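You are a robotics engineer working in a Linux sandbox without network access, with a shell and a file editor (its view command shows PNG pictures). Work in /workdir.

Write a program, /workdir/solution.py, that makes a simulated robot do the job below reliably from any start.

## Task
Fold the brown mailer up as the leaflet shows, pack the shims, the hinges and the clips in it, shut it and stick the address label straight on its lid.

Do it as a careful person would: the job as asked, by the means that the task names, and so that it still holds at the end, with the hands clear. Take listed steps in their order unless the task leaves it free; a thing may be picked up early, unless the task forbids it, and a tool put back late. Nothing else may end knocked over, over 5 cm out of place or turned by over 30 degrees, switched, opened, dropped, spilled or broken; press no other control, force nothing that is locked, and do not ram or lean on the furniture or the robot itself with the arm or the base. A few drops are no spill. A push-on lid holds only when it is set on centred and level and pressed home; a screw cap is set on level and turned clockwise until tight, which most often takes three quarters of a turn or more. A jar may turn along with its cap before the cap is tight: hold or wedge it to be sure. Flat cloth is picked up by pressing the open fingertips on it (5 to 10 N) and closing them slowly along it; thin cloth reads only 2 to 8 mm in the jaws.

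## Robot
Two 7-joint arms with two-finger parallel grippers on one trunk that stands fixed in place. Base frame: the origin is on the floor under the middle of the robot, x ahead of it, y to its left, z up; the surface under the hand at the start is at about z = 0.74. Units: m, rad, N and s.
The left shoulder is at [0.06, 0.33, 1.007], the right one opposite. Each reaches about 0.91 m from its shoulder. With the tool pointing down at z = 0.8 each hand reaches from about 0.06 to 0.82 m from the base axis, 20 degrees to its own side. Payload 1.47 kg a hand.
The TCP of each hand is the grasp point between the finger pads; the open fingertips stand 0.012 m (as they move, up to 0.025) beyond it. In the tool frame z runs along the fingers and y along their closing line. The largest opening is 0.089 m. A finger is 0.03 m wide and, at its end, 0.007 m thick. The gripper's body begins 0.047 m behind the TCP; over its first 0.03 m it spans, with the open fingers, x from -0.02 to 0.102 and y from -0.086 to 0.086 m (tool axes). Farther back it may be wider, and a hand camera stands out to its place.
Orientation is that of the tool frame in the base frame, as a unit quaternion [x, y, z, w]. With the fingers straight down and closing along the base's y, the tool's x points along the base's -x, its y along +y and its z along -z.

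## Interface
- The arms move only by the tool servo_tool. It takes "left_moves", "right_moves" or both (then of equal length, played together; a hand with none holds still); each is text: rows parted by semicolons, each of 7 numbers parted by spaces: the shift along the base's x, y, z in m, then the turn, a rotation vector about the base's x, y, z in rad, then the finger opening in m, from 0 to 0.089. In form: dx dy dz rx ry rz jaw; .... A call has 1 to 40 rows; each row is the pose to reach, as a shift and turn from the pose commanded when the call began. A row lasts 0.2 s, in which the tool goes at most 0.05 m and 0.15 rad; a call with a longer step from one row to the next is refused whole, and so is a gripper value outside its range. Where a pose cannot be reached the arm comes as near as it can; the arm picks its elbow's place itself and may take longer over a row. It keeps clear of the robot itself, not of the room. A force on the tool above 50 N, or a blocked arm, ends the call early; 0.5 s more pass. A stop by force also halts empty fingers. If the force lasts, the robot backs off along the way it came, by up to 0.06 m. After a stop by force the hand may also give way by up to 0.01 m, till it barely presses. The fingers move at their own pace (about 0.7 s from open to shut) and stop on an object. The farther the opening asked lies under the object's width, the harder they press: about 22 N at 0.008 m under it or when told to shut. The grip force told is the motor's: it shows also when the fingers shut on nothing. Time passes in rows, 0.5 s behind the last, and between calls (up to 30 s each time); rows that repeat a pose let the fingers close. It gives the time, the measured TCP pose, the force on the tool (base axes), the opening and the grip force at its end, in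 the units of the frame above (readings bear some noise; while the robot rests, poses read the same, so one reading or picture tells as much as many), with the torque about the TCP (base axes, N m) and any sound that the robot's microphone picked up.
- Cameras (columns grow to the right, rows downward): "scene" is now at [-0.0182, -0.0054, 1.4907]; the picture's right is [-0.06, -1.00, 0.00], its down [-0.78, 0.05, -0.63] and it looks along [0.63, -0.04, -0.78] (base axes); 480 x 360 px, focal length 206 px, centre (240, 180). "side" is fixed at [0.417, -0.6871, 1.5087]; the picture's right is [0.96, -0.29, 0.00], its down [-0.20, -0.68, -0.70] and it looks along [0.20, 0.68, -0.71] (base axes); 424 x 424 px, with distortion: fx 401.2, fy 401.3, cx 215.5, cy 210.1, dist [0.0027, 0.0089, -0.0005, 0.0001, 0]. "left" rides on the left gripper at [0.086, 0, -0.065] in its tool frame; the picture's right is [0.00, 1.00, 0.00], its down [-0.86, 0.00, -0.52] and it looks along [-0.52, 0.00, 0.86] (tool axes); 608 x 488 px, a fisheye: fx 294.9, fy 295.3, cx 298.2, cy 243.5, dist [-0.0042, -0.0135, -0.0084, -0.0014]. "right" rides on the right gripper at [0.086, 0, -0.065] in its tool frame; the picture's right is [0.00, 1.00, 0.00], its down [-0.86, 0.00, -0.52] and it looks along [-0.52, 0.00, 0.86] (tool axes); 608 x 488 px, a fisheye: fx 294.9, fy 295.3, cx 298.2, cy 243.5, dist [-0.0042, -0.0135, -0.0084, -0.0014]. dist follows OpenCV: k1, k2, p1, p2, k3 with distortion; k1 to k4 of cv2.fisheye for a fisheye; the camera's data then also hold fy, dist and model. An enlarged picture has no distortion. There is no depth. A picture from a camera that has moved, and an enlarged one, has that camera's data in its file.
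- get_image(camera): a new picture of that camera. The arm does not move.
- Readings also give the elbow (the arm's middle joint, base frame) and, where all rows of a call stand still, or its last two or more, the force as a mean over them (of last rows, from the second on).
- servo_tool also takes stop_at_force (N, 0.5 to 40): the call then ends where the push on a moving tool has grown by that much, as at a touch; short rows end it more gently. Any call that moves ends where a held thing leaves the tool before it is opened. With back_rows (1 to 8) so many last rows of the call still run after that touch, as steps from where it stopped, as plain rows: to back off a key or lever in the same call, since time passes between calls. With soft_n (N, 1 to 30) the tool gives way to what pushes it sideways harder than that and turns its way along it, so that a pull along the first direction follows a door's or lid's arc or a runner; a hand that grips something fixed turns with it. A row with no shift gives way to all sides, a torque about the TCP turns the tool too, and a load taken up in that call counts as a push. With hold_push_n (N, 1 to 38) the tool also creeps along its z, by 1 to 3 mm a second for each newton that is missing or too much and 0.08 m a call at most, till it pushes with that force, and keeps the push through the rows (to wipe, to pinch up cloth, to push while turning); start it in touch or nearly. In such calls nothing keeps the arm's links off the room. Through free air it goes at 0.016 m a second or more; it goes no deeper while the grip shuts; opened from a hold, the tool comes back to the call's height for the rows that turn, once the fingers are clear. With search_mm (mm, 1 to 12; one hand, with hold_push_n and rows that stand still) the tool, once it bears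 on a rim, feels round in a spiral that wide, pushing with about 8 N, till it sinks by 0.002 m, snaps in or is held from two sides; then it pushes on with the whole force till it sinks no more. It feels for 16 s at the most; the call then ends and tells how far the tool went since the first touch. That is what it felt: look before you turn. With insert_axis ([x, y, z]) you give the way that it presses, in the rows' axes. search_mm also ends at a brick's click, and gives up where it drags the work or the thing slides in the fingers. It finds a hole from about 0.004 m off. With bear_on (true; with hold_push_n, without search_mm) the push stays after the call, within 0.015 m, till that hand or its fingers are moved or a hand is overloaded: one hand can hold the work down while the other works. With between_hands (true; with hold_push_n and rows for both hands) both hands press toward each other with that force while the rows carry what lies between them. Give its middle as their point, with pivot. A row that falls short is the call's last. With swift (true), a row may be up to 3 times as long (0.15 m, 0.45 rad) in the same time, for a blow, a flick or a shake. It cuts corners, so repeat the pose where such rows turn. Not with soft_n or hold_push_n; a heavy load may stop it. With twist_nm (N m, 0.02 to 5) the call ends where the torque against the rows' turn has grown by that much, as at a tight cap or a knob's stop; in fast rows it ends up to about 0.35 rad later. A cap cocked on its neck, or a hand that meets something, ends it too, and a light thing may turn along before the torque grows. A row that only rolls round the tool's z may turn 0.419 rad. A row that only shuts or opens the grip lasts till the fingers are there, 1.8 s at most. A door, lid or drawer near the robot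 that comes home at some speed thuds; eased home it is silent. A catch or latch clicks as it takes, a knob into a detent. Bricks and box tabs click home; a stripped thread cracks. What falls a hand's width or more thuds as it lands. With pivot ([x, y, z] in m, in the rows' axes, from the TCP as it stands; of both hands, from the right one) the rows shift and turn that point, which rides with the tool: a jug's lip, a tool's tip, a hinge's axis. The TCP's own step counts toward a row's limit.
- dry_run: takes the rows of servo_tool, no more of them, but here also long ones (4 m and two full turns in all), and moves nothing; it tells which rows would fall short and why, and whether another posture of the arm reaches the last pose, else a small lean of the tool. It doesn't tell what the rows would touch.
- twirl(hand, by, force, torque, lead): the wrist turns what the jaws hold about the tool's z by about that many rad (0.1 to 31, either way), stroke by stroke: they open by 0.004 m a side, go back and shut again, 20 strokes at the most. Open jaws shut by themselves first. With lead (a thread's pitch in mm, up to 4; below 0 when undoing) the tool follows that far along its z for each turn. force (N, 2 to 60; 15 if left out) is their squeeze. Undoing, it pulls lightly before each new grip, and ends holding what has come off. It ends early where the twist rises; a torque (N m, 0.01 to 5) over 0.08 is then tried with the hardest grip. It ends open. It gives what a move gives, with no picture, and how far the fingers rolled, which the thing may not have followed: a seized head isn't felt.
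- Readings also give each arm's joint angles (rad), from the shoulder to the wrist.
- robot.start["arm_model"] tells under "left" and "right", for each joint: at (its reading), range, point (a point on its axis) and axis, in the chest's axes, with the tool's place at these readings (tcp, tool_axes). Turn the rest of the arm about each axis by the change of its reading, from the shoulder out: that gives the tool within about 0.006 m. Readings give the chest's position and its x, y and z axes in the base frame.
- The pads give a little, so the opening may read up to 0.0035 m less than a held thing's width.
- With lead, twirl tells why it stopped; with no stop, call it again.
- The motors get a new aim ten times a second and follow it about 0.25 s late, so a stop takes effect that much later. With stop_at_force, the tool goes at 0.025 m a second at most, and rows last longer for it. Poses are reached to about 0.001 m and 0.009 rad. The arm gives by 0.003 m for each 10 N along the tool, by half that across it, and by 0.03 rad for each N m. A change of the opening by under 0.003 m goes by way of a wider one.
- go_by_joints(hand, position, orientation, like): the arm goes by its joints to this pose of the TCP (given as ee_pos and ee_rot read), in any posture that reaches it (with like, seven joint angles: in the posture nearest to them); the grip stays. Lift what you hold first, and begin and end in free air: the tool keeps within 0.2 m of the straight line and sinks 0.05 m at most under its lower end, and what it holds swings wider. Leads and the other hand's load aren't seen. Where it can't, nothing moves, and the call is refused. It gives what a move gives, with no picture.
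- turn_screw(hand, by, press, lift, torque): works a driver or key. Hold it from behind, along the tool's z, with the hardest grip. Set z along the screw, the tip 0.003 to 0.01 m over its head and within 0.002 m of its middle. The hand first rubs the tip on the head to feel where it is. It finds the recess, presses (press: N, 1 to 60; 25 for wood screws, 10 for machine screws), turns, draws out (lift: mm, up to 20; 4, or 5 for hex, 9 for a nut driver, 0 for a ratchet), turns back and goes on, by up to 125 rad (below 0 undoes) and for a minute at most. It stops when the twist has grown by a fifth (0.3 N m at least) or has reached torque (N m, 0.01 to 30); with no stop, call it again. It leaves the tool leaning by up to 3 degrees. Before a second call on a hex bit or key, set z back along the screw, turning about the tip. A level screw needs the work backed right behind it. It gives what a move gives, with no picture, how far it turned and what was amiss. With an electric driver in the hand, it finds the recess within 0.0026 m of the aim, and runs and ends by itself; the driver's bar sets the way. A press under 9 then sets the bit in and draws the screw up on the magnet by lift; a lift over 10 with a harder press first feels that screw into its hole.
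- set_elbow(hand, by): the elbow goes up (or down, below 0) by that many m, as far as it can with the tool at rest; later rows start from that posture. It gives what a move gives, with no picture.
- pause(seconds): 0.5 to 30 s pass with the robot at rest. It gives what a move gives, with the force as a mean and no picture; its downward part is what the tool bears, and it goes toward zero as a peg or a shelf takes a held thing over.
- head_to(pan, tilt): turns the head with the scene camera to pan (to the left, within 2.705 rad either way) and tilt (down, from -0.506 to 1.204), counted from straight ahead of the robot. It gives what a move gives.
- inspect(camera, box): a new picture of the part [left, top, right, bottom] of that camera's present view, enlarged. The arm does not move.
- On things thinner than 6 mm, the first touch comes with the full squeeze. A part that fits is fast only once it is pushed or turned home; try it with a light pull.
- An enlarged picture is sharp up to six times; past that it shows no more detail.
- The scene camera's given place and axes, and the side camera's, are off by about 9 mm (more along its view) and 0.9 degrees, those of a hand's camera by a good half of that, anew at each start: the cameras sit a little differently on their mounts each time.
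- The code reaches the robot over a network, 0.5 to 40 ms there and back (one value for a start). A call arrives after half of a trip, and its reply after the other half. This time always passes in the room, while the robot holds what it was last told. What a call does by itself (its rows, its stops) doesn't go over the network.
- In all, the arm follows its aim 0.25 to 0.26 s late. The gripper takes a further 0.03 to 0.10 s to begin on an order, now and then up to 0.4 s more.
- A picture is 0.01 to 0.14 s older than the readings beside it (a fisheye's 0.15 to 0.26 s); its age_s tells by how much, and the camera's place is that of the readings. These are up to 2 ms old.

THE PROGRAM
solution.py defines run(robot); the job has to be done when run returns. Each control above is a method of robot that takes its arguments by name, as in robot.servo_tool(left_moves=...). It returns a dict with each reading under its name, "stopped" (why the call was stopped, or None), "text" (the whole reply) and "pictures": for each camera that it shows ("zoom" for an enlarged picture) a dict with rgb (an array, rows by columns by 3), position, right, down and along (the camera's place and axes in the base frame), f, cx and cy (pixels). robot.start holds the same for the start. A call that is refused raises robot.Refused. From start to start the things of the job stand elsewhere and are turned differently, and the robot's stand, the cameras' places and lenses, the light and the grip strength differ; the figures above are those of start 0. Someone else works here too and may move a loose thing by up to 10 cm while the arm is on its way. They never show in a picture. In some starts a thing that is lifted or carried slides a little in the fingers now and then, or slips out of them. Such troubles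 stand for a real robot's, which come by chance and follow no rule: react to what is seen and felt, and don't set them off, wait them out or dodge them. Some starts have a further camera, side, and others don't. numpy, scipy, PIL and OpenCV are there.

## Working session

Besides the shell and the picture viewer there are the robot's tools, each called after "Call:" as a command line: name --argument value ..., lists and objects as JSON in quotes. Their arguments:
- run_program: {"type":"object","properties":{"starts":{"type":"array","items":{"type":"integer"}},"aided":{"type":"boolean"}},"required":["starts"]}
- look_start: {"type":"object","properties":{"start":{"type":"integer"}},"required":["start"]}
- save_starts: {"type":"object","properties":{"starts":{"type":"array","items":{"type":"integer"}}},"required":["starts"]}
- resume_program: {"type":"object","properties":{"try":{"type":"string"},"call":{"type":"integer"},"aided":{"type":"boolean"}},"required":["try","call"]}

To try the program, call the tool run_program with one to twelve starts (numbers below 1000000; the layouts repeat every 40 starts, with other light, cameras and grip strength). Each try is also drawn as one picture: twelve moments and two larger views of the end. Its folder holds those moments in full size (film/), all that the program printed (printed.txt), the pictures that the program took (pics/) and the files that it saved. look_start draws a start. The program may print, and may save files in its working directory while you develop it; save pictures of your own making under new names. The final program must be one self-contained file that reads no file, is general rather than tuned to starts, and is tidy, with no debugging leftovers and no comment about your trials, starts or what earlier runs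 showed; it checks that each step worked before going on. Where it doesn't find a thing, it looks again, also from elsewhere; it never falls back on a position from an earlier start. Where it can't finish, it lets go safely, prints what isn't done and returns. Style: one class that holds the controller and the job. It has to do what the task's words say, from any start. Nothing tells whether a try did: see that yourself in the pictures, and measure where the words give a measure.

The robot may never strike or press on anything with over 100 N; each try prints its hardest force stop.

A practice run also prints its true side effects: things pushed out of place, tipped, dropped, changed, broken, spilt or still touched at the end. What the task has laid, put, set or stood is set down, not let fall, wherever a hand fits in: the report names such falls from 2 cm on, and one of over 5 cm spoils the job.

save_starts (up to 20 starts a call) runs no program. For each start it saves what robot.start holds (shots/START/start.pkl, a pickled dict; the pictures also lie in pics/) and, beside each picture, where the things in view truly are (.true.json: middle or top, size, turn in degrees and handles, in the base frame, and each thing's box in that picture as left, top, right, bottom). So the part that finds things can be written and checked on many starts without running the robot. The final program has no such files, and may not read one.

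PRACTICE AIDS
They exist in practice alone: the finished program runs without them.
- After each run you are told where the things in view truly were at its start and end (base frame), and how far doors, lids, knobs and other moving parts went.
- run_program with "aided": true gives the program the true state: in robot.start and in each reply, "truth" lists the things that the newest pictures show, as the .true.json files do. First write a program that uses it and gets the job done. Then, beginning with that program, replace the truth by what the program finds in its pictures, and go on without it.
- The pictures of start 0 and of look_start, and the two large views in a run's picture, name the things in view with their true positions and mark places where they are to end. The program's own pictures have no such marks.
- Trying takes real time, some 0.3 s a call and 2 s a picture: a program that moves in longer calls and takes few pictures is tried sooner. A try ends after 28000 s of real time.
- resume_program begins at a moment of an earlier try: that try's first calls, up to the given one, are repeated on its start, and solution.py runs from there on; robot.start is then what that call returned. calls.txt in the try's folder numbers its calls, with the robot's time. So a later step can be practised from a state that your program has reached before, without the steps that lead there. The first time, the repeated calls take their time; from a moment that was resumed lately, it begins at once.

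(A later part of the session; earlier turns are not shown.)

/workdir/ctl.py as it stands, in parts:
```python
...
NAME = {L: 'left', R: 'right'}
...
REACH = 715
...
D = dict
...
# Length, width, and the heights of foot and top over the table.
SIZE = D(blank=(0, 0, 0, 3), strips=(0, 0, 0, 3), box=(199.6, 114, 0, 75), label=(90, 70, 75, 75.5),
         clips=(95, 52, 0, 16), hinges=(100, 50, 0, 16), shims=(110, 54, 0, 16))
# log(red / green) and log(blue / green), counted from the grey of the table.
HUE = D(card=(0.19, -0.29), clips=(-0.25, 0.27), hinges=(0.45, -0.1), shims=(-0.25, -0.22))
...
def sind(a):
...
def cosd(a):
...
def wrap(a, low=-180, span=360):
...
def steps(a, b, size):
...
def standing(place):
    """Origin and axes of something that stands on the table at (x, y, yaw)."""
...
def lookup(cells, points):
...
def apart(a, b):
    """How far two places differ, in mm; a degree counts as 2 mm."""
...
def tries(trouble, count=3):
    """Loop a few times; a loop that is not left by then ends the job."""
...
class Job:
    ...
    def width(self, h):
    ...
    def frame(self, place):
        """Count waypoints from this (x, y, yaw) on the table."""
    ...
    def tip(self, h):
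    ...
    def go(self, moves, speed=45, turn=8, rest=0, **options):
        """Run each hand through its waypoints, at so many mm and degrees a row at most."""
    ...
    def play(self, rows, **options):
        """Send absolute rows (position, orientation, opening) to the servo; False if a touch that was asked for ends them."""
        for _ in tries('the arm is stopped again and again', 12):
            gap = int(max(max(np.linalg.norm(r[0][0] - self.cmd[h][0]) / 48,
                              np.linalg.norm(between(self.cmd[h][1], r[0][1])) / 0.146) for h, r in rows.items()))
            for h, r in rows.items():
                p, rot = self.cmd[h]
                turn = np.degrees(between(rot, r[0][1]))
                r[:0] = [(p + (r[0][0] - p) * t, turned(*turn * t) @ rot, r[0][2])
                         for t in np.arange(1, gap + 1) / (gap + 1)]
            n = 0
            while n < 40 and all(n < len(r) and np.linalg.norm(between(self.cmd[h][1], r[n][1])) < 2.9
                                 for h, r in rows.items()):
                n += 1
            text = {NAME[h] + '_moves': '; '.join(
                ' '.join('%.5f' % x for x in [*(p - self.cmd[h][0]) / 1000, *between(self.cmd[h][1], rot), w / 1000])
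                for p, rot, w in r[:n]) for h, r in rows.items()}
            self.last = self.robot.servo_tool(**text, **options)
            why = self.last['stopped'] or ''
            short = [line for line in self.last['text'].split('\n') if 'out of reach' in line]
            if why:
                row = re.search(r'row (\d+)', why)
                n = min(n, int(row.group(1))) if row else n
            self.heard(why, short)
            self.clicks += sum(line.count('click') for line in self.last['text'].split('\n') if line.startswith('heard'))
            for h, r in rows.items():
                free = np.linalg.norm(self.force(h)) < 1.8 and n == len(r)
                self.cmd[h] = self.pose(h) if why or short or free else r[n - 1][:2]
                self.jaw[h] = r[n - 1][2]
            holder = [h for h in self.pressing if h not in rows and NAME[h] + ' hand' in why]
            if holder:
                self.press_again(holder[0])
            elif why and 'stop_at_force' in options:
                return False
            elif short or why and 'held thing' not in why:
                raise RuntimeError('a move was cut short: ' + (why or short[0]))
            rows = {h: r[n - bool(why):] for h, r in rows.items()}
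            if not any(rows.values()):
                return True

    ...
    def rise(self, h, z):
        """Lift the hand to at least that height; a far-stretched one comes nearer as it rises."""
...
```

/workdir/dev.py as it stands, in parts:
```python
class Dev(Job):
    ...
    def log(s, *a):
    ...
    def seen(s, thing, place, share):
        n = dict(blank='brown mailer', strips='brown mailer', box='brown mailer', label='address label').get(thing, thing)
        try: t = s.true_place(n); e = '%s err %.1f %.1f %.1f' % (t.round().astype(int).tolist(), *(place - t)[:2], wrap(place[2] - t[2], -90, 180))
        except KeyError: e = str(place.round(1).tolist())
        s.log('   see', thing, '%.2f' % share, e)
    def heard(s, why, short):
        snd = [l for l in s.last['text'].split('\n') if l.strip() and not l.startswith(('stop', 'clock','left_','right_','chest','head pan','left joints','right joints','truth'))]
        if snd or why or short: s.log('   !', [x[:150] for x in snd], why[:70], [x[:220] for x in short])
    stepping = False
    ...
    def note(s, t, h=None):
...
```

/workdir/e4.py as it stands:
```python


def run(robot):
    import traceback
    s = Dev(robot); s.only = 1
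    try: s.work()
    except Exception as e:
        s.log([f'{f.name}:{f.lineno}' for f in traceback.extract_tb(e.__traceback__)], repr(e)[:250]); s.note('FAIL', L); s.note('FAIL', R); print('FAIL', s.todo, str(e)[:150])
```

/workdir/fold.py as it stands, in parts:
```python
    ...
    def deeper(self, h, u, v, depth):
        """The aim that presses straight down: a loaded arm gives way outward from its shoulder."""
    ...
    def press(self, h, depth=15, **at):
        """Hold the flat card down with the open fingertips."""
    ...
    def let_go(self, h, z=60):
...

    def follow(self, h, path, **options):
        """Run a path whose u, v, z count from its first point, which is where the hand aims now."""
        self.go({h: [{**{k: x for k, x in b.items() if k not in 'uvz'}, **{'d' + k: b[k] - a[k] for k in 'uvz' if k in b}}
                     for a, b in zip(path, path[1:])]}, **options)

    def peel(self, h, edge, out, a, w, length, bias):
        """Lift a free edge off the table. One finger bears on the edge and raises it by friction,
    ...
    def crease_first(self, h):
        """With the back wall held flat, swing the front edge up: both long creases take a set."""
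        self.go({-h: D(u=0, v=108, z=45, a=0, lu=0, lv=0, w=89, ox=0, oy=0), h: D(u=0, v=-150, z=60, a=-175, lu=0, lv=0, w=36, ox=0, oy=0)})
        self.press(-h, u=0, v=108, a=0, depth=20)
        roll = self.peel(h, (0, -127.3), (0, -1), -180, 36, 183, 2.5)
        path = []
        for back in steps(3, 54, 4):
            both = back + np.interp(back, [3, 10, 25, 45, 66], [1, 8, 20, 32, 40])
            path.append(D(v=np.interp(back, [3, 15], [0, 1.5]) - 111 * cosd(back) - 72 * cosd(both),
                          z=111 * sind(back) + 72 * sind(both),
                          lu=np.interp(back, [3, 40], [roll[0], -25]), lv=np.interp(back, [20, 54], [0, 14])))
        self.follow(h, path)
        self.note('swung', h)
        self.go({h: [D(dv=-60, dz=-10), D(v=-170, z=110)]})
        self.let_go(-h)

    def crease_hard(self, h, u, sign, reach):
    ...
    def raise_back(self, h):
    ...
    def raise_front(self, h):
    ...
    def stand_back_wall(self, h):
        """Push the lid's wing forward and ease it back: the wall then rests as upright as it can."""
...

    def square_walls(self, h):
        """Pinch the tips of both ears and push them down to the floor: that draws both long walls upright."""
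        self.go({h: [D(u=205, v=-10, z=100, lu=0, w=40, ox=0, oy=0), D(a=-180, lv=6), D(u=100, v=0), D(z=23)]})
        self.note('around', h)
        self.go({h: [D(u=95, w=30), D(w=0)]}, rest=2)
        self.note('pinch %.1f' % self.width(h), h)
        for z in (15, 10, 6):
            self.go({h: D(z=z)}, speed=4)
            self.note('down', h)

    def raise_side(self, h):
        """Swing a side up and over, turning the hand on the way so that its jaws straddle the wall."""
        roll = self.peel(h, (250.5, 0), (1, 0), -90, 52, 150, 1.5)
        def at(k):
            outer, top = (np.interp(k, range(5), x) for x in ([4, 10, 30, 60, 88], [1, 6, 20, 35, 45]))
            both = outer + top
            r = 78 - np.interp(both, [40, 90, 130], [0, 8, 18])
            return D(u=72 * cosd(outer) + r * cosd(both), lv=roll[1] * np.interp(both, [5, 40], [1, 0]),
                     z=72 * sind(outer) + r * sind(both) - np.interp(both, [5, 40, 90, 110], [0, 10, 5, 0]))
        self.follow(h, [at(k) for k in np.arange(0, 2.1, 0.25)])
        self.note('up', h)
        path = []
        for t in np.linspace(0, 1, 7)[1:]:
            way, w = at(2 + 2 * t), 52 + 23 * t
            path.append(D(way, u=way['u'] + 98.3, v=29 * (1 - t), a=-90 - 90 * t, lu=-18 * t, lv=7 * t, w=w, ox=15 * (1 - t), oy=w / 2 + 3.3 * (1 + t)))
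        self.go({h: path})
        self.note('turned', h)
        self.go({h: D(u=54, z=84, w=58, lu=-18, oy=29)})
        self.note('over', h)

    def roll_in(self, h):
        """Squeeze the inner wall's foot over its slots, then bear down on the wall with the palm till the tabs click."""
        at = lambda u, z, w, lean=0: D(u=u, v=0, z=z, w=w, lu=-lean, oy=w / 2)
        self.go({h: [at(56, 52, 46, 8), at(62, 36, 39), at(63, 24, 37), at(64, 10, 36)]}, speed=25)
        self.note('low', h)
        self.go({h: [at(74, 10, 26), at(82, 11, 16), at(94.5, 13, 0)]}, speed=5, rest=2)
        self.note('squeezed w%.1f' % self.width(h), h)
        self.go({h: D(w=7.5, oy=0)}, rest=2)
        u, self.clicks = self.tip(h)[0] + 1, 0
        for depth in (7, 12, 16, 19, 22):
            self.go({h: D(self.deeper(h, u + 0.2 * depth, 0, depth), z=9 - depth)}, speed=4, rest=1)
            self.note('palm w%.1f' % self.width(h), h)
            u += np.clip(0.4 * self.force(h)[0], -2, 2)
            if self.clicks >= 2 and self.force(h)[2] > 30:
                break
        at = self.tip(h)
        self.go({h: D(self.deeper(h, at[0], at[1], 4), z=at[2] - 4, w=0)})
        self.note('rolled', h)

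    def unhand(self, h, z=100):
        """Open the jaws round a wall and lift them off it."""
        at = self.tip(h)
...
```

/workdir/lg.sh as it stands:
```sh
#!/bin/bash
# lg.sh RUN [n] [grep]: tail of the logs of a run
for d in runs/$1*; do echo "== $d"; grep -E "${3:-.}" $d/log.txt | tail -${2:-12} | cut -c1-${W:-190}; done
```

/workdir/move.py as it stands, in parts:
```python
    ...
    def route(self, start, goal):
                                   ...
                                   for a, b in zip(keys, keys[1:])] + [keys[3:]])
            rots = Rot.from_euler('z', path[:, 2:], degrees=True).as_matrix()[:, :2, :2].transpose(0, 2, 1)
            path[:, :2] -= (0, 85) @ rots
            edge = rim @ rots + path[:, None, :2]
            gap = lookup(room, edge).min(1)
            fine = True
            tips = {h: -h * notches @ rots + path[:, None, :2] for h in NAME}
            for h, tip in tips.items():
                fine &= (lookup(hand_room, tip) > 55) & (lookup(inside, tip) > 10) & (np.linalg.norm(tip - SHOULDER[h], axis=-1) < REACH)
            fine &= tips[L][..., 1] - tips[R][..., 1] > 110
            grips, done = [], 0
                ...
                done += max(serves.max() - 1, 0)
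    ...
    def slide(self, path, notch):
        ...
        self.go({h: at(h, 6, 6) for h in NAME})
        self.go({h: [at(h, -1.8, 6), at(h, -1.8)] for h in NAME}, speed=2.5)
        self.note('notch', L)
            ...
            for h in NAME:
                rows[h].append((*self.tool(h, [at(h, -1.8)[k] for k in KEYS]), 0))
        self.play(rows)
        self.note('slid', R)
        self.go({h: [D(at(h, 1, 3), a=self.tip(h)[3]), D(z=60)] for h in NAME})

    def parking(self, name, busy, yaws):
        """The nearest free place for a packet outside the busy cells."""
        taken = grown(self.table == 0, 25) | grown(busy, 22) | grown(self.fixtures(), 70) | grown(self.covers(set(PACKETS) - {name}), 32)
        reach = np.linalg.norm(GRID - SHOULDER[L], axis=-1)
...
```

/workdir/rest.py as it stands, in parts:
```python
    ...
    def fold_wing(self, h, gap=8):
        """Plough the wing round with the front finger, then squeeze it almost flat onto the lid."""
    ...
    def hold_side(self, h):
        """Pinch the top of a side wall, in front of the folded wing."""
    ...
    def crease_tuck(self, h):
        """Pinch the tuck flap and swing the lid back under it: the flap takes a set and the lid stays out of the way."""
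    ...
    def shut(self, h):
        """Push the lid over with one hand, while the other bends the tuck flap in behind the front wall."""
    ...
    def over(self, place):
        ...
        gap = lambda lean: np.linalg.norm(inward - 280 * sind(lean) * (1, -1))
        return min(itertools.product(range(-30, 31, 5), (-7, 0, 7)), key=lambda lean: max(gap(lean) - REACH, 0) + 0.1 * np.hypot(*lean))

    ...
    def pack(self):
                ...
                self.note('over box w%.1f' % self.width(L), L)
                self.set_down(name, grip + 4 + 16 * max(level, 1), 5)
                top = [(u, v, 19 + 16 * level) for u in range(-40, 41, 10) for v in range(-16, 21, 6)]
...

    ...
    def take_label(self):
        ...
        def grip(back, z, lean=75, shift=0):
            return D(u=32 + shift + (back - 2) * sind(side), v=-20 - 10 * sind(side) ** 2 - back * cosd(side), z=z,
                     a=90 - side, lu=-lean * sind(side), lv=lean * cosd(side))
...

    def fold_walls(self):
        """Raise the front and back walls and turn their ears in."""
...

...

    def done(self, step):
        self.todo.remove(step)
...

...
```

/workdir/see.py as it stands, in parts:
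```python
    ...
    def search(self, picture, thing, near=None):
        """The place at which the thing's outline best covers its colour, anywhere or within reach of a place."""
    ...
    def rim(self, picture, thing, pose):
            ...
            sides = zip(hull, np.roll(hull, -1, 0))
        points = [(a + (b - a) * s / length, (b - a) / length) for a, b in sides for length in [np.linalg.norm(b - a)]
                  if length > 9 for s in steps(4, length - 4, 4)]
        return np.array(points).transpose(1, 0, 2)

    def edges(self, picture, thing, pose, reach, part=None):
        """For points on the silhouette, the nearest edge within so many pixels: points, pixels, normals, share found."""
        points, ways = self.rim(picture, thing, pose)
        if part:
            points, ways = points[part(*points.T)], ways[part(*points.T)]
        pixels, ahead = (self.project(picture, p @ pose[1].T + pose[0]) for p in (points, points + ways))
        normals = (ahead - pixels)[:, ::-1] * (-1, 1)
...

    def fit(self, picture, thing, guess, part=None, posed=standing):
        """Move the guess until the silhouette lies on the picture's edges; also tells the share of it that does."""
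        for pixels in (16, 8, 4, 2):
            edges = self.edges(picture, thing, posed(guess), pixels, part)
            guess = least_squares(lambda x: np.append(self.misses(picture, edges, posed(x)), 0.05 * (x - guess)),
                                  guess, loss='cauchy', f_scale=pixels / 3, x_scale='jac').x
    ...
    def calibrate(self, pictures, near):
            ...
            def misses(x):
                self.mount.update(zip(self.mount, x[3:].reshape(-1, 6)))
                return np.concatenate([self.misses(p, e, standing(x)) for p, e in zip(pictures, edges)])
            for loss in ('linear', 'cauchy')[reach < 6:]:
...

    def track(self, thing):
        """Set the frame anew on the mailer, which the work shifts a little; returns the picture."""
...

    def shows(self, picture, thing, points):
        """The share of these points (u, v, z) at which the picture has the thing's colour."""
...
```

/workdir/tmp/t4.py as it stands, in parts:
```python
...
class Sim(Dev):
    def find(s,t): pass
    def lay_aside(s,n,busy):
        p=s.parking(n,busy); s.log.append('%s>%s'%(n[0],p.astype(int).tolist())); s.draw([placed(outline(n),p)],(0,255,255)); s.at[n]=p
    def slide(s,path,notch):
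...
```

```bash
cd /workdir && W=170 ./lg.sh 075_start31 26; W=330 ./lg.sh 075_start16 9; W=330 ./lg.sh 075_start37 6
```

```text
== runs/075_start31
ramp t168 l 61.9 254.3 18.3 -90 -50 0 F[7, 4, 1] J[0.2, 0.8, -1.7] b(-6,4 y-1 t1) Lliwi=-5 B=16
hard t175 l 39.5 9.6 37.7 -89 -0 2 F[-1, 4, 39] J[0.8, 0.9, -1.5] b(-6,5 y-1 t0) B=147 RBE=-18 F=22 LBE=-18
ear t189 l 40.1 39.0 10.6 -90 0 23 F[0, 0, 0] J[-1.2, 0.4, 0.0] b(-7,3 y-0 t0) LBE=159 B=65 RBE=-8 F=22
ear rest t192  b(-6,5 y-1 t0) LBE=80 RBE=-8
hard t200 l -65.2 -6.3 32.4 -180 -1 1 F[6, -11, 30] J[0.4, 0.8, -2.6] b(-6,12 y-2 t0) RFE=-8 F=143 RBE=-8 B=58 LBE=80
hard t201 l -65.2 -4.7 30.5 -180 -1 1 F[3, -8, 28] J[0.4, 0.8, -2.6] b(-6,12 y-2 t0) RFE=-17 F=146 RBE=-8 B=58 LBE=80
ear t210 l 53.2 -28.6 9.4 -179 -18 -5 F[15, -2, 2] J[-0.1, 0.4, -2.6] b(52,19 y-0 t0) RFE=-6 LBE=80 RBE=-8
ear rest t211  b(49,24 y-1 t0) RFE=-5 RBE=-8 LFE=47 F=81
   ! [] stopped in row 4 (right hand): the held thing left the tool; the comma []
   see strips 0.49 [544, 39, -81] err -9.2 61.3 -0.1
press t221 l 203.3 -1.0 2.5 -90 -10 0 F[-1, -2, 26] J[-0.4, 0.5, -1.1] b(62,-0 y0 t0) RFE=-5 RBE=-8 LFE=47
   ! [] stopped in row 34 (left hand): the force on the tool passed its limit  []
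press again t236 l 204.8 -1.1 3.9 -90 -9 0 F[2, -4, 34] J[-0.4, 0.5, -1.1] b(-21,-76 y-20 t28) Lou=26 LFE=47 LBE=79 RBE=30 B=50 Rliwi=12
   ! [] stopped in row 2 (left hand): the force on the tool passed its limit a []
press again t239 l 203.4 -1.1 3.7 -90 -8 1 F[0, -4, 29] J[-0.5, 0.5, -1.1] b(-49,-75 y-22 t30) Lou=29 LBE=79 LFE=47 B=47 RBE=38 Rliwi=25
ear t240 r 54.8 46.7 25.0 -90 -3 23 F[20, 0, 17] J[-0.2, 0.3, -0.9] b(-50,-75 y-23 t30) Lou=30 LBE=79 LFE=47 B=50 RBE=52 Rliwi=36
ear rest t242  b(-39,-83 y-23 t0) Rliwi=11 LBE=79 LFE=47 RBE=25
stood t246 r 131.4 57.3 133.1 -90 -66 0 F[0, 0, -1] J[1.0, 1.1, -2.2] b(-39,-83 y-23 t0) Rliwi=11 LBE=79 LFE=47 RBE=25
stood rest t250  b(-39,-82 y-23 t0) LBE=79 LFE=47 Rliwi=11 B=57 F=61
   ! [] stopped in row 23 (left hand): the force on the tool passed its limit  []
press again t259 l 202.0 -2.6 2.4 -90 -7 -0 F[1, -3, 27] J[-0.5, 0.5, -1.1] b(-65,-62 y-13 t0) RBE=45 LBE=79 Rliwi=34 LFE=53
ear t260 r 52.6 -25.8 11.5 -179 -18 -4 F[7, -1, 7] J[-0.2, 0.7, -2.6] b(-65,-62 y-13 t0) LBE=79 LFE=53 Rliwi=61 B=46
ear rest t261  b(-66,-59 y-13 t0) LBE=79 LFE=53 Rliwi=34 RBE=47
['run:1140', 'work:1070', 'fold_sides:1031', 'raise_side:758', 'peel:657'] RuntimeError('the edge of the card was not felt')
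FAIL t272 l 202.1 -2.4 2.1 -90 -7 0 F[0, -3, 27] J[-0.5, 0.5, -1.1] b(-66,-59 y-13 t0) LBE=79 LFE=52 B=48 F=61
FAIL t272 r 242.4 -30.1 0.3 -86 -0 -0 F[1, -1, 2] J[-0.3, 0.7, -1.1] b(-66,-59 y-13 t0) LBE=79 LFE=52 B=48 F=61
== runs/075_start16
   see shims 1.00 [425, 381, -180] err 0.4 0.9 0.9
   see hinges 1.00 [748, 280, 0] err 0.3 0.9 0.3
   see clips 1.00 [635, 365, 61] err 0.5 1.8 -0.1
   see blank 0.66 [496, -145, 0] err 0.5 -0.0 -0.1
notch t122 l 153.9 72.1 0.0 -0 0 0 F[2, 1, 6] J[-0.4, 0.6, 2.8] b(-0,0 y0 t0)
   ! [] stopped in row 34 (right hand): the force on the tool passed its limit []
['run:1140', 'work:1068', 'arrange:397', 'slide:360', 'play:259'] RuntimeError('a move was cut short: stopped in row 34 (right hand): the force on the tool passed its limit at 50 N (the readings are from after the stop); the commanded pose is now the measured one')
FAIL t130 l 101.1 4.6 0.3 0 0 0 F[-1, 0, 0] J[-0.6, 0.7, 0.9] b(54,-74 y1 t0)
FAIL t130 r 208.2 -143.6 1.2 0 0 -0 F[0, 0, 3] J[-0.1, 0.4, 0.5] b(54,-74 y1 t0)
== runs/075_start37
   see hinges 1.00 [831, 102, 123] err 0.6 -0.8 0.0
picked hinges w50.7 t96 l 2.3 1.6 13.5 -90 -20 7 F[0, 0, -1] J[0.2, 1.1, -0.8] b(106,-298 y168 t0)
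   ! ['left hand out of reach, approached as far as the arm can: row 1 (row 1: joint 4 at its end (1 is at the shoulder); short by 0.019 m and 0.0 rad)']  ['left hand out of reach, approached as far as the arm can: row 1 (row 1: joint 4 at its end (1 is at the shoulder); short by 0.019 m and 0.0 rad)']
['run:1140', 'work:1068', 'arrange:392', 'lay_aside:913', 'go:1098', 'go:222', 'play:259'] RuntimeError('a move was cut short: left hand out of reach, approached as far as the arm can: row 1 (row 1: joint 4 at its end (1 is at the shoulder); short by 0.019 m and 0.0 rad)')
FAIL t98 l -267.7 -76.8 47.7 -90 -20 7 F[0, -1, -1] J[0.2, 1.2, -0.8] b(397,-383 y168 t0)
FAIL t98 r 539.2 -880.7 297.8 33 0 0 F[1, 0, 0] J[-0.3, 1.5, -0.4] b(397,-383 y168 t0)
```

```bash
cd /workdir && grep -n inspect runs/075_start0/calls.txt | tail -8 | cut -c1-100; python3 mont.py tmp/m.png 3 480 $(ls runs/075_start0/pics/*zoom.png | tail -7 | head -6)
```

```text
99:99 122.6 s inspect
114:114 147.0 s inspect
135:135 206.8 s inspect
178:178 291.2 s inspect
209:209 342.3 s inspect
223:223 373.9 s inspect
261:261 432.6 s inspect
282:282 473.3 s inspect
```

View /workdir/tmp/m.png

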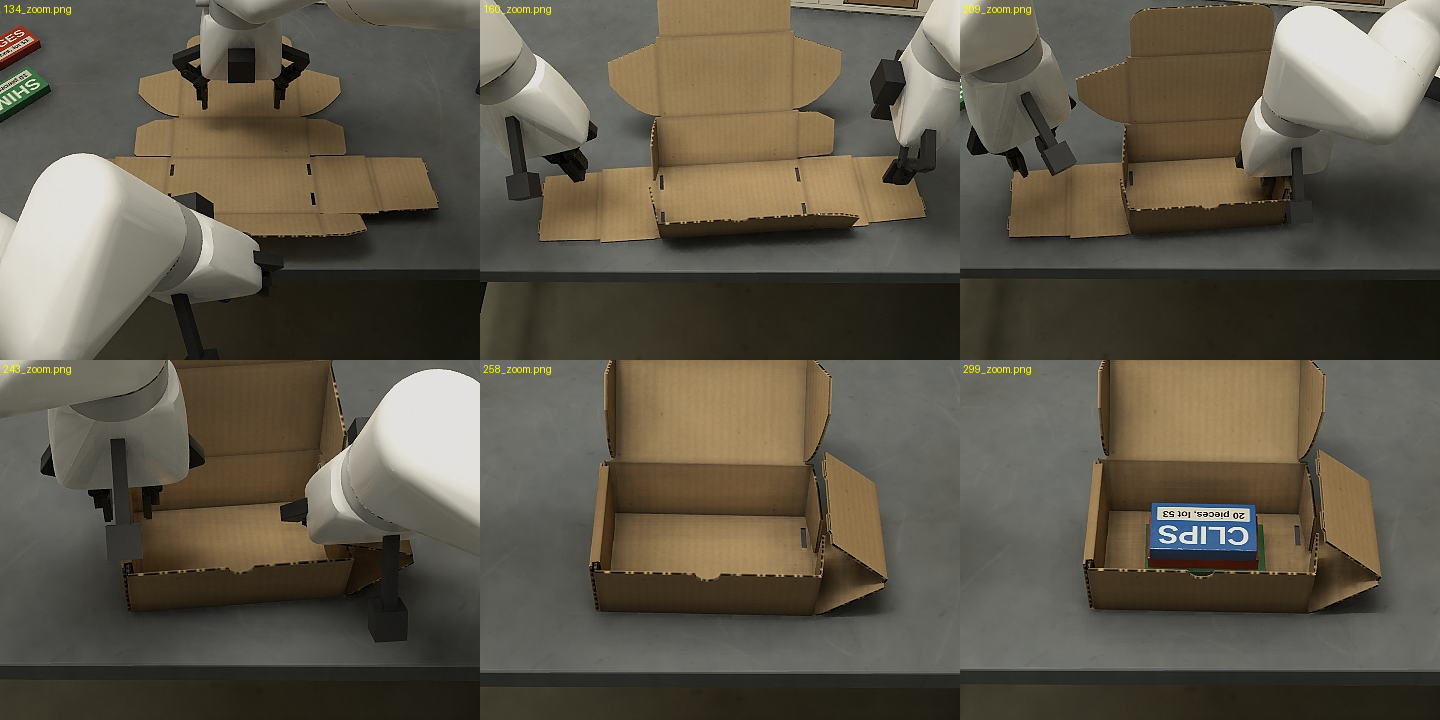

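```bash
cd /workdir && for r in 052 053 054 056; do echo == $r; grep -E "^(over|around|pinch|down|low|squeezed|rolled|ear rest|stood)" runs/${r}*/printed.txt | cut -c1-200 | head -14; done 2>/dev/null | head -40; grep -l "^pinch" runs/0[45]*/printed.txt
```

```text
== 052
== 053
== 054
== 056
low t221 l 64.0 0.1 9.6 -180 0 7 F[-1, 0, 1] J[-0.7, 0.6, -2.1] b(1,0 y0 t0) Lin=59 Lto=99
squeezed w9.4 t222 l 95.8 0.2 11.8 -180 0 7 F[1, 1, 1] J[-0.8, 0.6, -2.1] b(-1,-0 y0 t0) Lin=109 Lto=71
rolled t227 l 95.3 -0.0 7.9 -180 0 7 F[3, 2, 10] J[-0.8, 0.6, -2.1] b(0,0 y0 t0) Lin=98 Lto=82
squeezed t239 r 57.3 31.2 136.6 -90 -72 -0 F[1, -1, 2] J[0.1, 0.3, -1.7] b(1,1 y0 t0) Lin=98 Rliwi=143 Lto=82 li=-6
squeezed t259 l 55.8 30.6 136.1 -90 -72 -0 F[0, -1, 0] J[1.2, 1.0, -2.5] b(-0,1 y-1 t0) Lliwi=139 Lto=82 Rliwi=76 li=-5 Lin=97
runs/047_start0/printed.txt
```

```bash
cd /workdir && grep -E -B3 -A16 "^around" runs/047*/printed.txt | cut -c1-220; for r in 048 049 050; do echo $r; head -8 runs/$r*/printed.txt | cut -c1-200; done; grep -E "^(hard|ear|stood)" runs/04[3-6]*/printed.txt | cut -c1-190 | tail -16
```

```text
up t173 r 209.8 -29.5 86.2 -91 0 -0 F[1, 0, 0] J[-0.2, 0.8, -1.1] b(-0,0 y0 t0) Rin=15 Rto=21 LBE=85 LFE=86 Rou=23 RBE=86
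turned t176 r 59.1 -0.3 115.0 -180 -18 7 F[1, 2, 1] J[-0.2, 0.4, -2.6] b(-0,0 y0 t0) Rin=14 Rto=31 Rou=91 RFE=94 RBE=96 LBE=84
over t177 r 53.6 0.3 84.7 -180 -18 7 F[1, 1, 2] J[-0.3, 0.4, -2.5] b(-0,0 y0 t0) Rto=62 Rin=19 Rou=91 RFE=96 RBE=93 LBE=84
around t183 l 98.4 1.5 22.7 -180 0 6 F[-1, 0, -1] J[-0.7, 0.6, -2.2] b(-2,-1 y0 t0) Rto=68 Rin=15 LBE=84 LFE=85 Rou=90 RFE=94 RBE=90
pinch 3.5 t185 l 96.8 1.0 23.3 -180 0 6 F[1, 0, 0] J[-0.7, 0.6, -2.2] b(-2,-1 y0 t0) Rto=68 Rin=15 LBE=91 LFE=90 Rou=90 RFE=94 RBE=90
down t186 l 94.8 1.6 21.7 -180 0 6 F[1, -4, 15] J[-0.7, 0.6, -2.2] b(-2,-1 y0 t0) Rto=68 Rin=14 LBE=93 LFE=92 Rou=90 RFE=93 RBE=89
down t187 l 95.1 1.4 14.1 -180 0 6 F[2, -4, 10] J[-0.8, 0.6, -2.2] b(-0,-1 y0 t0) Rto=68 LBE=91 LFE=91 Rin=14 Rou=90 RFE=90 RBE=90
down t188 l 94.8 1.5 13.3 -180 0 6 F[2, -4, 15] J[-0.8, 0.6, -2.2] b(-0,-1 y0 t0) Rto=68 LBE=91 LFE=91 Rin=14 Rou=90 RFE=90 RBE=90
roll w46.1 t189 r 54.6 0.7 52.7 -180 -8 7 F[0, 0, 1] J[-0.5, 0.5, -2.2] b(-0,-1 y0 t0) Rto=99 Rin=22 LBE=91 LFE=91 Rou=90 RFE=90 RBE=90
roll w42.5 t190 r 62.3 0.5 36.0 -180 0 7 F[-1, 0, 1] J[-0.7, 0.7, -2.0] b(-0,-1 y0 t0) Rto=99 Rin=44 Rou=90 LBE=91 LFE=91 RFE=90 RBE=90
roll w23.6 t192 r 76.2 0.9 33.4 -180 0 7 F[-2, 0, 4] J[-0.7, 0.7, -2.0] b(-0,-1 y0 t0) Rto=99 Rin=62 Rou=90 LBE=91 LFE=91 RFE=90 RBE=90
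roll w22.4 t193 r 85.1 1.5 33.3 -180 -1 7 F[-3, 0, 6] J[-0.7, 0.7, -2.0] b(2,0 y0 t0) Rto=97 Rin=65 Rou=89 LBE=90 LFE=90 RFE=89 RBE=90
roll w22.1 t194 r 90.6 1.6 33.2 -180 -1 7 F[-2, -3, 10] J[-0.8, 0.7, -2.0] b(2,0 y0 t0) Rto=97 Rin=65 Rou=89 LBE=90 LFE=90 RFE=89 RBE=90
048
roll w35.7 t192 r 64.2 0.6 27.2 -181 -0 7 F[-1, 0, 2] J[-0.7, 0.7, -2.0] b(0,0 y0 t0) Rin=52 Rou=90 Rto=99 LBE=91 LFE=91 RFE=90 RBE=90
roll w28.3 t193 r 71.3 0.0 28.1 -181 -0 7 F[-2, 1, -1] J[-0.8, 0.7, -2.0] b(0,0 y0 t0) Rin=58 Rou=90 Rto=99 LBE=91 LFE=91 RFE=90 RBE=90
roll w24.1 t194 r 79.5 0.3 30.9 -181 -0 7 F[-3, 0, -2] J[-0.8, 0.7, -2.0] b(1,0 y0 t1) Rin=65 Rou=89 Rto=97 LBE=90 LFE=90 RFE=89 RBE=90
roll w21.6 t195 r 85.7 0.9 34.8 -180 -1 7 F[-4, 1, -2] J[-0.8, 0.7, -2.0] b(3,0 y0 t2) Rin=76 Rou=89 Rto=89 LBE=90 LFE=90 RFE=89 RBE=90
roll w20.0 t196 r 93.2 0.4 37.9 -180 -1 7 F[-4, 2, -4] J[-0.8, 0.7, -2.0] b(4,0 y0 t3) Rin=82 Rou=89 Rto=85 LBE=89 LFE=89 RFE=89 RBE=90 Lou=3
roll w20.0 t196 r 93.8 0.6 35.2 -180 -1 7 F[-2, 1, -1] J[-0.8, 0.7, -2.0] b(4,0 y0 t2) Rin=83 Rou=89 Rto=84 LBE=89 LFE=89 RFE=89 RBE=90
049
roll w35.7 g1 t192 r 64.2 0.6 27.2 -181 -0 7 F[-1, 0, 2] J[-0.7, 0.7, -2.0] b(0,0 y0 t0) Rin=52 Rou=90 Rto=99 LBE=91 LFE=91 RFE=90 F=88
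roll w28.3 g1 t192 r 71.4 0.0 28.1 -181 -0 7 F[-2, 1, 0] J[-0.8, 0.7, -2.0] b(0,0 y0 t0) Rin=59 Rou=90 Rto=99 LBE=91 LFE=91 RFE=90 F=88
roll w25.3 g6 t194 r 77.2 0.3 28.2 -181 -0 7 F[-4, 1, 1] J[-0.8, 0.7, -2.0] b(1,0 y0 t0) Rin=62 Rou=90 Rto=98 LBE=90 LFE=90 RFE=90 F=88
roll w36.3 g2 t194 r 64.9 0.0 24.0 -181 -0 7 F[2, -1, 1] J[-0.8, 0.7, -1.9] b(1,0 y0 t0) Rin=54 Rou=90 Rto=98 LBE=90 LFE=90 RFE=90 F=88 B=91
roll w36.6 g1 t195 r 64.6 0.1 9.2 -181 -0 7 F[1, -1, 0] J[-0.9, 0.7, -1.9] b(1,0 y0 t0) Rin=59 Rou=90 LBE=90 LFE=90 RFE=90 Rto=98 F=88 B=91
roll w29.9 g9 t196 r 73.1 0.7 9.2 -181 -0 7 F[-2, 1, 1] J[-0.9, 0.7, -1.9] b(1,0 y0 t0) Rin=66 Rou=89 RFE=89 LBE=90 LFE=90 Rto=97 F=88 B=91
roll w22.7 g15 t198 r 81.9 1.1 11.3 -181 -0 7 F[0, 1, 1] J[-0.9, 0.7, -1.9] b(1,0 y0 t0) Rin=88 Rou=89 RFE=89 LBE=90 LFE=90 Rto=81 F=88 B=91
roll w9.6 g18 t199 r 94.2 0.1 10.5 -180 1 7 F[6, 1, 0] J[-0.9, 0.7, -1.9] b(-1,-0 y0 t0) Rou=90 Rin=111 RFE=90 LBE=91 LFE=91 Rto=69 F=89
050
roll w9.3 g18 t200 r 91.4 1.0 9.9 -180 0 7 F[9, -1, 6] J[-0.9, 0.7, -1.9] b(-4,1 y0 t0) Rou=90 Rin=111 RFE=90 LBE=92 LFE=92 Rto=69 B=91
roll w9.3 g18 t201 r 91.4 1.0 9.9 -180 1 7 F[12, -4, 15] J[-0.9, 0.7, -1.9] b(-4,1 y0 t0) Rou=90 Rin=111 RFE=90 LBE=92 LFE=93 Rto=70 B=91
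roll w9.3 g18 t202 r 91.3 1.1 9.8 -180 0 7 F[15, -5, 23] J[-0.9, 0.7, -1.9] b(-4,1 y0 t0) Rou=90 Rin=110 RFE=90 LBE=92 LFE=93 Rto=70 B=91
roll w9.3 g18 t203 r 91.1 1.1 9.3 -180 0 7 F[16, -7, 31] J[-0.9, 0.7, -1.9] b(-4,1 y0 t0) Rou=90 Rin=110 RFE=90 LBE=92 LFE=93 Rto=70 B=91
roll w9.3 g18 t204 r 91.1 1.1 9.3 -180 0 7 F[9, 1, 3] J[-0.9, 0.7, -1.9] b(-4,1 y0 t0) Rou=90 Rin=110 RFE=90 LBE=93 LFE=93 Rto=70 B=91
roll w19.9 g0 t206 r 80.6 -0.6 11.1 -181 -0 7 F[0, 0, 0] J[-0.9, 0.7, -1.9] b(-3,1 y0 t0) Rin=110 Rou=90 RFE=90 LBE=92 LFE=92 Rto=69 F=89
roll w19.9 g0 t207 r 84.0 -1.6 100.8 -181 -0 7 F[-1, 0, 0] J[-0.7, 0.9, -2.1] b(-3,1 y0 t0) LBE=92 LFE=92 Rto=69 Rin=110 Rou=90 RFE=90
runs/043_start0/printed.txt:ear rest t147  b(-11,13 y4 t0) LFE=67 LBE=68 RFE=67 RBE=70
runs/044_start0/printed.txt:ear t97 l 40.0 37.4 8.6 -89 0 23 F[0, 0, 1] J[1.2, 0.3, -1.8] b(1,-4 y1 t0) LBE=169 B=72 RBE=-12
runs/044_start0/printed.txt:ear rest t102  b(1,-4 y0 t0) RBE=-12 LBE=86
runs/046_start0/printed.txt:ear t96 l 38.8 39.8 10.4 -90 0 23 F[-1, -1, 0] J[-0.4, 0.1, -0.6] b(-0,-1 y0 t0) LBE=168 B=73 RBE=-12
runs/046_start0/printed.txt:ear rest t98  b(-0,-1 y0 t0) RBE=-12 LBE=85
runs/046_start0/printed.txt:hard t107 l -67.4 -5.9 35.2 -180 -1 1 F[6, -9, 32] J[-0.3, 0.7, -2.2] b(1,3 y-1 t0) RFE=-13 F=145 RBE=-12 B=66 LBE=85
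runs/046_start0/printed.txt:hard t108 l -67.5 -4.5 33.5 -180 -1 2 F[2, -6, 32] J[-0.3, 0.7, -2.2] b(1,3 y-1 t0) RFE=-21 F=148 RBE=-12 B=66 LBE=85
runs/046_start0/printed.txt:hard t108 l -67.5 -3.1 31.2 -180 -1 2 F[1, -2, 30] J[-0.3, 0.7, -2.2] b(1,3 y-1 t0) RFE=-28 F=150 RBE=-12 B=66 LBE=85
runs/046_start0/printed.txt:ear t118 l 43.7 -29.0 10.4 -180 -18 -5 F[0, 1, 0] J[-0.3, 0.5, -2.6] b(1,2 y-1 t0) LFE=168 F=77 LBE=85 RBE=-12 B=66 RFE=-12
runs/046_start0/printed.txt:ear rest t120  b(1,1 y-1 t0) LFE=89 RBE=-12 RFE=-12 LBE=85
runs/046_start0/printed.txt:ear t143 r 39.5 38.3 10.3 -90 0 23 F[0, -1, 0] J[0.0, 0.2, -0.8] b(0,-1 y-0 t0) RBE=164 B=70 F=77 RFE=-12 LFE=89 LBE=85
runs/046_start0/printed.txt:ear rest t146  b(0,0 y-0 t0) LFE=89 RBE=83 LBE=85 RFE=-12
runs/046_start0/printed.txt:stood t150 r 132.2 58.2 134.2 -90 -66 0 F[0, 1, -1] J[1.4, 1.3, -2.4] b(0,0 y-0 t0) Rliwi=5 LBE=85 LFE=89 RBE=83
runs/046_start0/printed.txt:stood rest t152  b(0,0 y-0 t0) LBE=85 LFE=89 RBE=83
runs/046_start0/printed.txt:ear t160 r 45.2 -29.4 10.8 -180 -18 -5 F[0, 2, 0] J[-0.2, 0.5, -2.5] b(0,1 y1 t0) RFE=168 F=77 RBE=83 B=81 LBE=85 LFE=89
runs/046_start0/printed.txt:ear rest t163  b(0,1 y1 t0) RFE=89 LBE=85 RBE=83
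```

```bash
cd /workdir && python3 - <<'E'
def sub(f,*pairs):
    s=open(f).read()
    for a,b in zip(pairs[::2],pairs[1::2]):
        assert s.count(a)==1,(f,a,s.count(a))
        s=s.replace(a,b)
    open(f,'w').write(s)
def cut(f,a,b,new):
    s=open(f).read(); i=s.index(a); j=s.index(b,i) if b else len(s)
    open(f,'w').write(s[:i]+new+s[j:])
open('ed.py','w').write('''def sub(f,*pairs):
    s=open(f).read()
    for a,b in zip(pairs[::2],pairs[1::2]):
        assert s.count(a)==1,(f,a,s.count(a))
        s=s.replace(a,b)
    open(f,'w').write(s)
def cut(f,a,b,new):
    s=open(f).read(); i=s.index(a); j=s.index(b,i) if b else len(s)
    open(f,'w').write(s[:i]+new+s[j:])
''')
sub('ctl.py',"box=(199.6, 114, 0, 75), label","tray=(199.6, 114, 0, 75), box=(199.6, 114, 0, 75), label",
"# log(red / green)","""# The parts of the half-folded mailer's outline that stand out against the table.
PART = D(strips=lambda u, v: abs(u) > 150, tray=lambda u, v: v < 30)
# log(red / green)""",
"""            short = [line for line in self.last['text'].split('\\n') if 'out of reach' in line]
            if why:
                row = re.search(r'row (\\d+)', why)
""","""            short = ''.join(line for line in self.last['text'].split('\\n') if 'out of reach' in line)
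            if why or short:
                row = re.search(r'row (\\d+)', why or short)
""",
"""            elif short or why and 'held thing' not in why:
                raise RuntimeError('a move was cut short: ' + (why or short[0]))
            rows = {h: r[n - bool(why):] for h, r in rows.items()}""","""            elif why and 'held thing' not in why:
                raise RuntimeError('a move was cut short: ' + why)
            rows = {h: r[n - bool(why or short):] for h, r in rows.items()}""",
"'the arm is stopped again and again', 12","'the arm does not get where it should', 8")
sub('see.py',"""        points = [(a + (b - a) * s / length, (b - a) / length) for a, b in sides for length in [np.linalg.norm(b - a)]
                  if length > 9 for s in steps(4, length - 4, 4)]
        return np.array(points).transpose(1, 0, 2)
""","""        points = [(a + (b - a) * s / length, (b - a) / length) for a, b in sides for length in [np.linalg.norm(b - a)]
                  if length > 9 for s in steps(4, length - 4, 4)]
        return np.array([p for p in points if thing not in PART or PART[thing](*p[0][:2])]).transpose(1, 0, 2)
""","pose, reach, part=None):","pose, reach):","""        if part:
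            points, ways = points[part(*points.T)], ways[part(*points.T)]
""","","guess, part=None, posed=standing):","guess):","posed(guess), pixels, part)","standing(guess), pixels)","posed(x)","standing(x)")
cut('see.py',"    def track(","    def shows(",'''    def track(self, thing, *free):
        """Take the free hands out of the view and set the frame anew on the mailer, which the work shifts a little.
        Returns how far it has moved."""
        before = self.at['mailer']
        for out in tries('I cannot see the mailer'):
            for h in free:
                self.rise(h, 100 + 60 * out)
            if free:
                self.go({h: D(u=max(self.tip(h)[0], 270 + 40 * out)) for h in free})
            self.picture = self.look('scene', before, (640 if thing == 'strips' else 460) + 120 * out)
            place, share = self.fit(self.picture, thing, before)
            if share < 0.7:
                guess = self.search(self.picture, thing, before)
                guess[2] = wrap(guess[2], before[2] - 90, 180)
                place, share = max((place, share), self.fit(self.picture, thing, guess), key=lambda fit: fit[1])
            self.seen(thing, place, share)
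            if share > (0.35 if thing == 'strips' else 0.5):
                self.at['mailer'] = place
                self.frame(place)
                return apart(before, place)

''')
sub('move.py',"(lookup(inside, tip) > 10)","(lookup(inside, tip) > 30)",
"[at(h, -1.8, 6), at(h, -1.8)]","[at(h, -0.8, 6), at(h, -0.8)]","[at(h, -1.8)[k]","[at(h, -0.8)[k]",
"""        self.play(rows)
        self.note('slid', R)
        self.go({h: [D(at(h, 1, 3), a=self.tip(h)[3]), D(z=60)] for h in NAME})""","""        try:
            self.play(rows)
            self.note('slid', R)
            self.go({h: D(at(h, 1, 3), a=self.tip(h)[3]) for h in NAME})
        except RuntimeError:
            pass
        self.go({h: D(z=60) for h in NAME})""")
sub('fold.py',"""        roll = self.peel(h, (0, -127.3), (0, -1), -180, 36, 183, 2.5)
        path = []
        for back in steps(3, 54, 4):
            both = back + np.interp(back, [3, 10, 25, 45, 66], [1, 8, 20, 32, 40])
            path.append(D(v=np.interp(back, [3, 15], [0, 1.5]) - 111 * cosd(back) - 72 * cosd(both),
                          z=111 * sind(back) + 72 * sind(both),
                          lu=np.interp(back, [3, 40], [roll[0], -25]), lv=np.interp(back, [20, 54], [0, 14])))
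        self.follow(h, path)
        self.note('swung', h)
        self.go({h: [D(dv=-60, dz=-10), D(v=-170, z=110)]})
        self.let_go(-h)
""","""        floor = list(itertools.product(range(0, 81, 10), (-40, -25, -10), [3]))
        for _ in tries('the front edge does not lift', 5):
            roll = self.peel(h, (0, -127.3), (0, -1), -180, 36, 183, 2.5)
            path = []
            for back in steps(3, 54, 4):
                both = back + np.interp(back, [3, 10, 25, 45, 66], [1, 8, 20, 32, 40])
                path.append(D(v=np.interp(back, [3, 15], [0, 1.5]) - 111 * cosd(back) - 72 * cosd(both),
                              z=111 * sind(back) + 72 * sind(both),
                              lu=np.interp(back, [3, 40], [roll[0], -25]), lv=np.interp(back, [20, 54], [0, 14])))
            self.follow(h, path)
            flat = self.shows(self.look('scene', self.place, 460), 'card', floor)
            self.note('swung %.2f' % flat, h)
            self.go({h: [D(dv=-60, dz=-10), D(v=-170, z=110)]})
            if flat < 0.3:
                break
        self.let_go(-h)
""",
"""    def follow(self""",'''    def bear(self, h, u, v, force):
        """Push straight down at a place until the hand bears that force."""
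        for _ in range(8):
            at, down = self.tip(h), min((force - self.force(h)[2]) / 2, 6)
            if down < 1:
                break
            aim = self.deeper(h, u, v, down * (self.force(h)[2] > 3))
            self.go({h: D(du=aim['u'] - at[0], dv=aim['v'] - at[1], dz=-down)}, speed=4)
            self.note('bear', h)

    def follow(self''')
cut('fold.py',"    def square_walls(","    def raise_side(",'''    def square_walls(self, h):
        """Pinch the tips of both ears and push them down to the floor: that draws both long walls upright."""
        self.go({h: [D(u=205, v=-10, z=100, lu=0, w=44, ox=0, oy=0), D(a=-180, lv=6), D(u=102, v=0)]})
        for z, force in ((15, 12), (19, 22)):
            self.go({h: [D(z=z), D(u=95.5, w=30), D(w=0)]}, rest=1)
            self.note('pinch %.1f' % self.width(h), h)
            self.bear(h, 95.5, 0, force)
            if z < 19:
                self.go({h: [D(u=95.5, v=0, z=self.tip(h)[2] + 4), D(w=30)]}, speed=6)

''')
cut('rest.py',"    def fold_walls(","    def done(",'''    def hold_down(self, h):
        """Hold the blank by the end of this hand's own side."""
        if h in self.pressing:
            self.let_go(h, 100)
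            self.track('strips', L, R)
        self.go({h: D(u=230, v=0, z=100, a=90 * h, lu=0, lv=0)})
        self.press(h, u=203, v=0, a=90 * h, lu=-10)

    def fold_ear(self, h, sweep):
        """Sweep an ear in, and again if the blank gave way instead."""
        for _ in tries('an ear does not fold'):
            sweep(h)
            moved = self.track('strips', h)
            if moved > 12:
                self.hold_down(-h)
            if moved < 6:
                break

    def fold_walls(self):
        """Raise the front and back walls and turn their ears in."""
        self.frame(self.at['mailer'])
        self.crease_first(L)
        self.track('strips', L, R)
        self.hold_down(R)
        self.go({L: D(u=150, v=60, z=140, a=-120, lu=-30, lv=0, ox=0, oy=0)})
        self.raise_back(L)
        self.track('strips', L)
        self.fold_ear(L, self.fold_back_ear)
        self.raise_front(L)
        self.track('strips', L)
        self.fold_ear(L, self.fold_front_ear)
        self.let_go(R, 100)
        self.track('strips', L, R)
        self.hold_down(L)
        self.go({R: D(v=0, z=110, a=-90)})
        self.fold_ear(R, self.fold_back_ear)
        self.stand_back_wall(R)
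        self.go({R: D(u=210, v=0, z=110, lu=-30)})
        self.fold_ear(R, self.fold_front_ear)
        self.let_go(L, 100)

    def fold_sides(self):
        """Roll each side over its ears until its tabs lock."""
        self.track('strips', L, R)
        self.square_walls(L)
        self.go({R: D(u=270, v=0, z=80, a=-120)})
        self.track('strips', R)
        self.raise_side(R)
        self.roll_in(R)
        self.unhand(L)
        self.go({L: [D(u=200), D(u=270, a=-120, lv=0)]})
        self.track('strips', L)
        self.raise_side(L)
        self.roll_in(L)

    def fold_lid(self):
        self.unhand(R)
        self.fold_wing(R)
        self.unhand(L)
        self.track('tray', L, R)
        self.hold_side(R)
        self.fold_wing(L)
        self.crease_tuck(L)
        self.go({L: D(u=200, v=0, z=250, lv=0)})
        self.unhand(R, 120)
        self.go({R: D(u=300, v=-30, z=200, a=-90, lv=0), L: D(u=270)})
        self.track('tray', L, R)
        self.done('fold')

    def close(self):
        self.go({L: D(u=300, z=200)})
        self.track('tray', L, R)
        self.shut(R)
        self.go({R: D(u=270, v=0, z=200, a=-90, lu=0, ox=0), L: D(u=270, z=200, lu=0, lv=0, oy=0)})
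        self.track('box', L, R)
        self.done('shut')

''')
sub('rest.py',"grip + 4 + 16 * max(level, 1)","grip + max(4 + 16 * level, 15)","v=-20 - 10 * sind(side) ** 2","v=-20 - 12 * sind(side) ** 2","max(gap(lean) - REACH, 0)","max(gap(lean) - 700, 0)")
sub('fold.py',"""        self.note('rolled', h)
""","""        self.note('rolled', h)
        if self.clicks < 2:
            raise RuntimeError('the tabs do not click home')
""")
sub('dev.py',"[x[:220] for x in short])","short[60:220])","strips='brown mailer',","strips='brown mailer', tray='brown mailer',",
"""    def heard(""","""    kept = []
    def look(s, *a):
        p = Job.look(s, *a)
        if 'mailer' in s.at:
            s.kept.append(dict({k: v for k, v in p.items() if k not in ('hue', 'white', 'lit')}, truth=s.last.get('truth'), at=dict(s.at), t=s.last['clock']))
        return p
    def heard(""")
sub('e4.py',"print('FAIL', s.todo, str(e)[:150])\n","print('FAIL', s.todo, str(e)[:100])\n    import pickle; pickle.dump(dict(mount=s.mount, grey=s.grey, kept=s.kept), open('kept.pkl', 'wb'))\n")
E
./build.sh e4.py && python3 -c "import solution" && sed -i 's/def lay_aside(s,n,busy):/def lay_aside(s,n,busy):/; s/s.parking(n,busy)/s.parking(n,busy,(-90,-45,0,45))/' tmp/t4.py && time python3 tmp/t4.py
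```

```text
12 312 580 [490.  10. -89.] s>[524, 392, 0] h>[672, 332, -45] c>[384, 384, 0] slide11(0) slide37(88) 1s
19 384 576 [471.  -8. -90.] FAIL there is no way to slide the blank into place 0s
22 372 648 [667. -91.  94.] FAIL there is no way to slide the blank into place 0s
31 424 728 [504.  55. -89.] FAIL there is no way to slide the blank into place 0s
37 384 560 [ 639. -150.  111.] FAIL there is no way to slide the blank into place 0s
real	0m17.181s
user	0m16.811s
sys	0m0.708s
```

```bash
cd /workdir && ls runs/075_start16/film runs/075_start16/pics | tail -22 | tr '\n' ' '; tail -3 runs/075_start16/calls.txt | cut -c1-200; python3 mont.py tmp/m.png 2 640 $(ls runs/075_start16/pics/*zoom.png | tail -1) $(ls runs/075_start16/film/* | tail -1)
```

```text
074_zoom.json 074_zoom.png 075_zoom.json 075_zoom.png 076_zoom.json 076_zoom.png 077_zoom.json 077_zoom.png 080_zoom.json 080_zoom.png 093_scene.json 093_scene.png 094_zoom.json 094_zoom.png 095_zoom.json 095_zoom.png 096_zoom.json 096_zoom.png 097_zoom.json 097_zoom.png 100_zoom.json 100_zoom.png 84 120.3 s servo_tool
85 122.4 s servo_tool
86 129.7 s servo_tool
```

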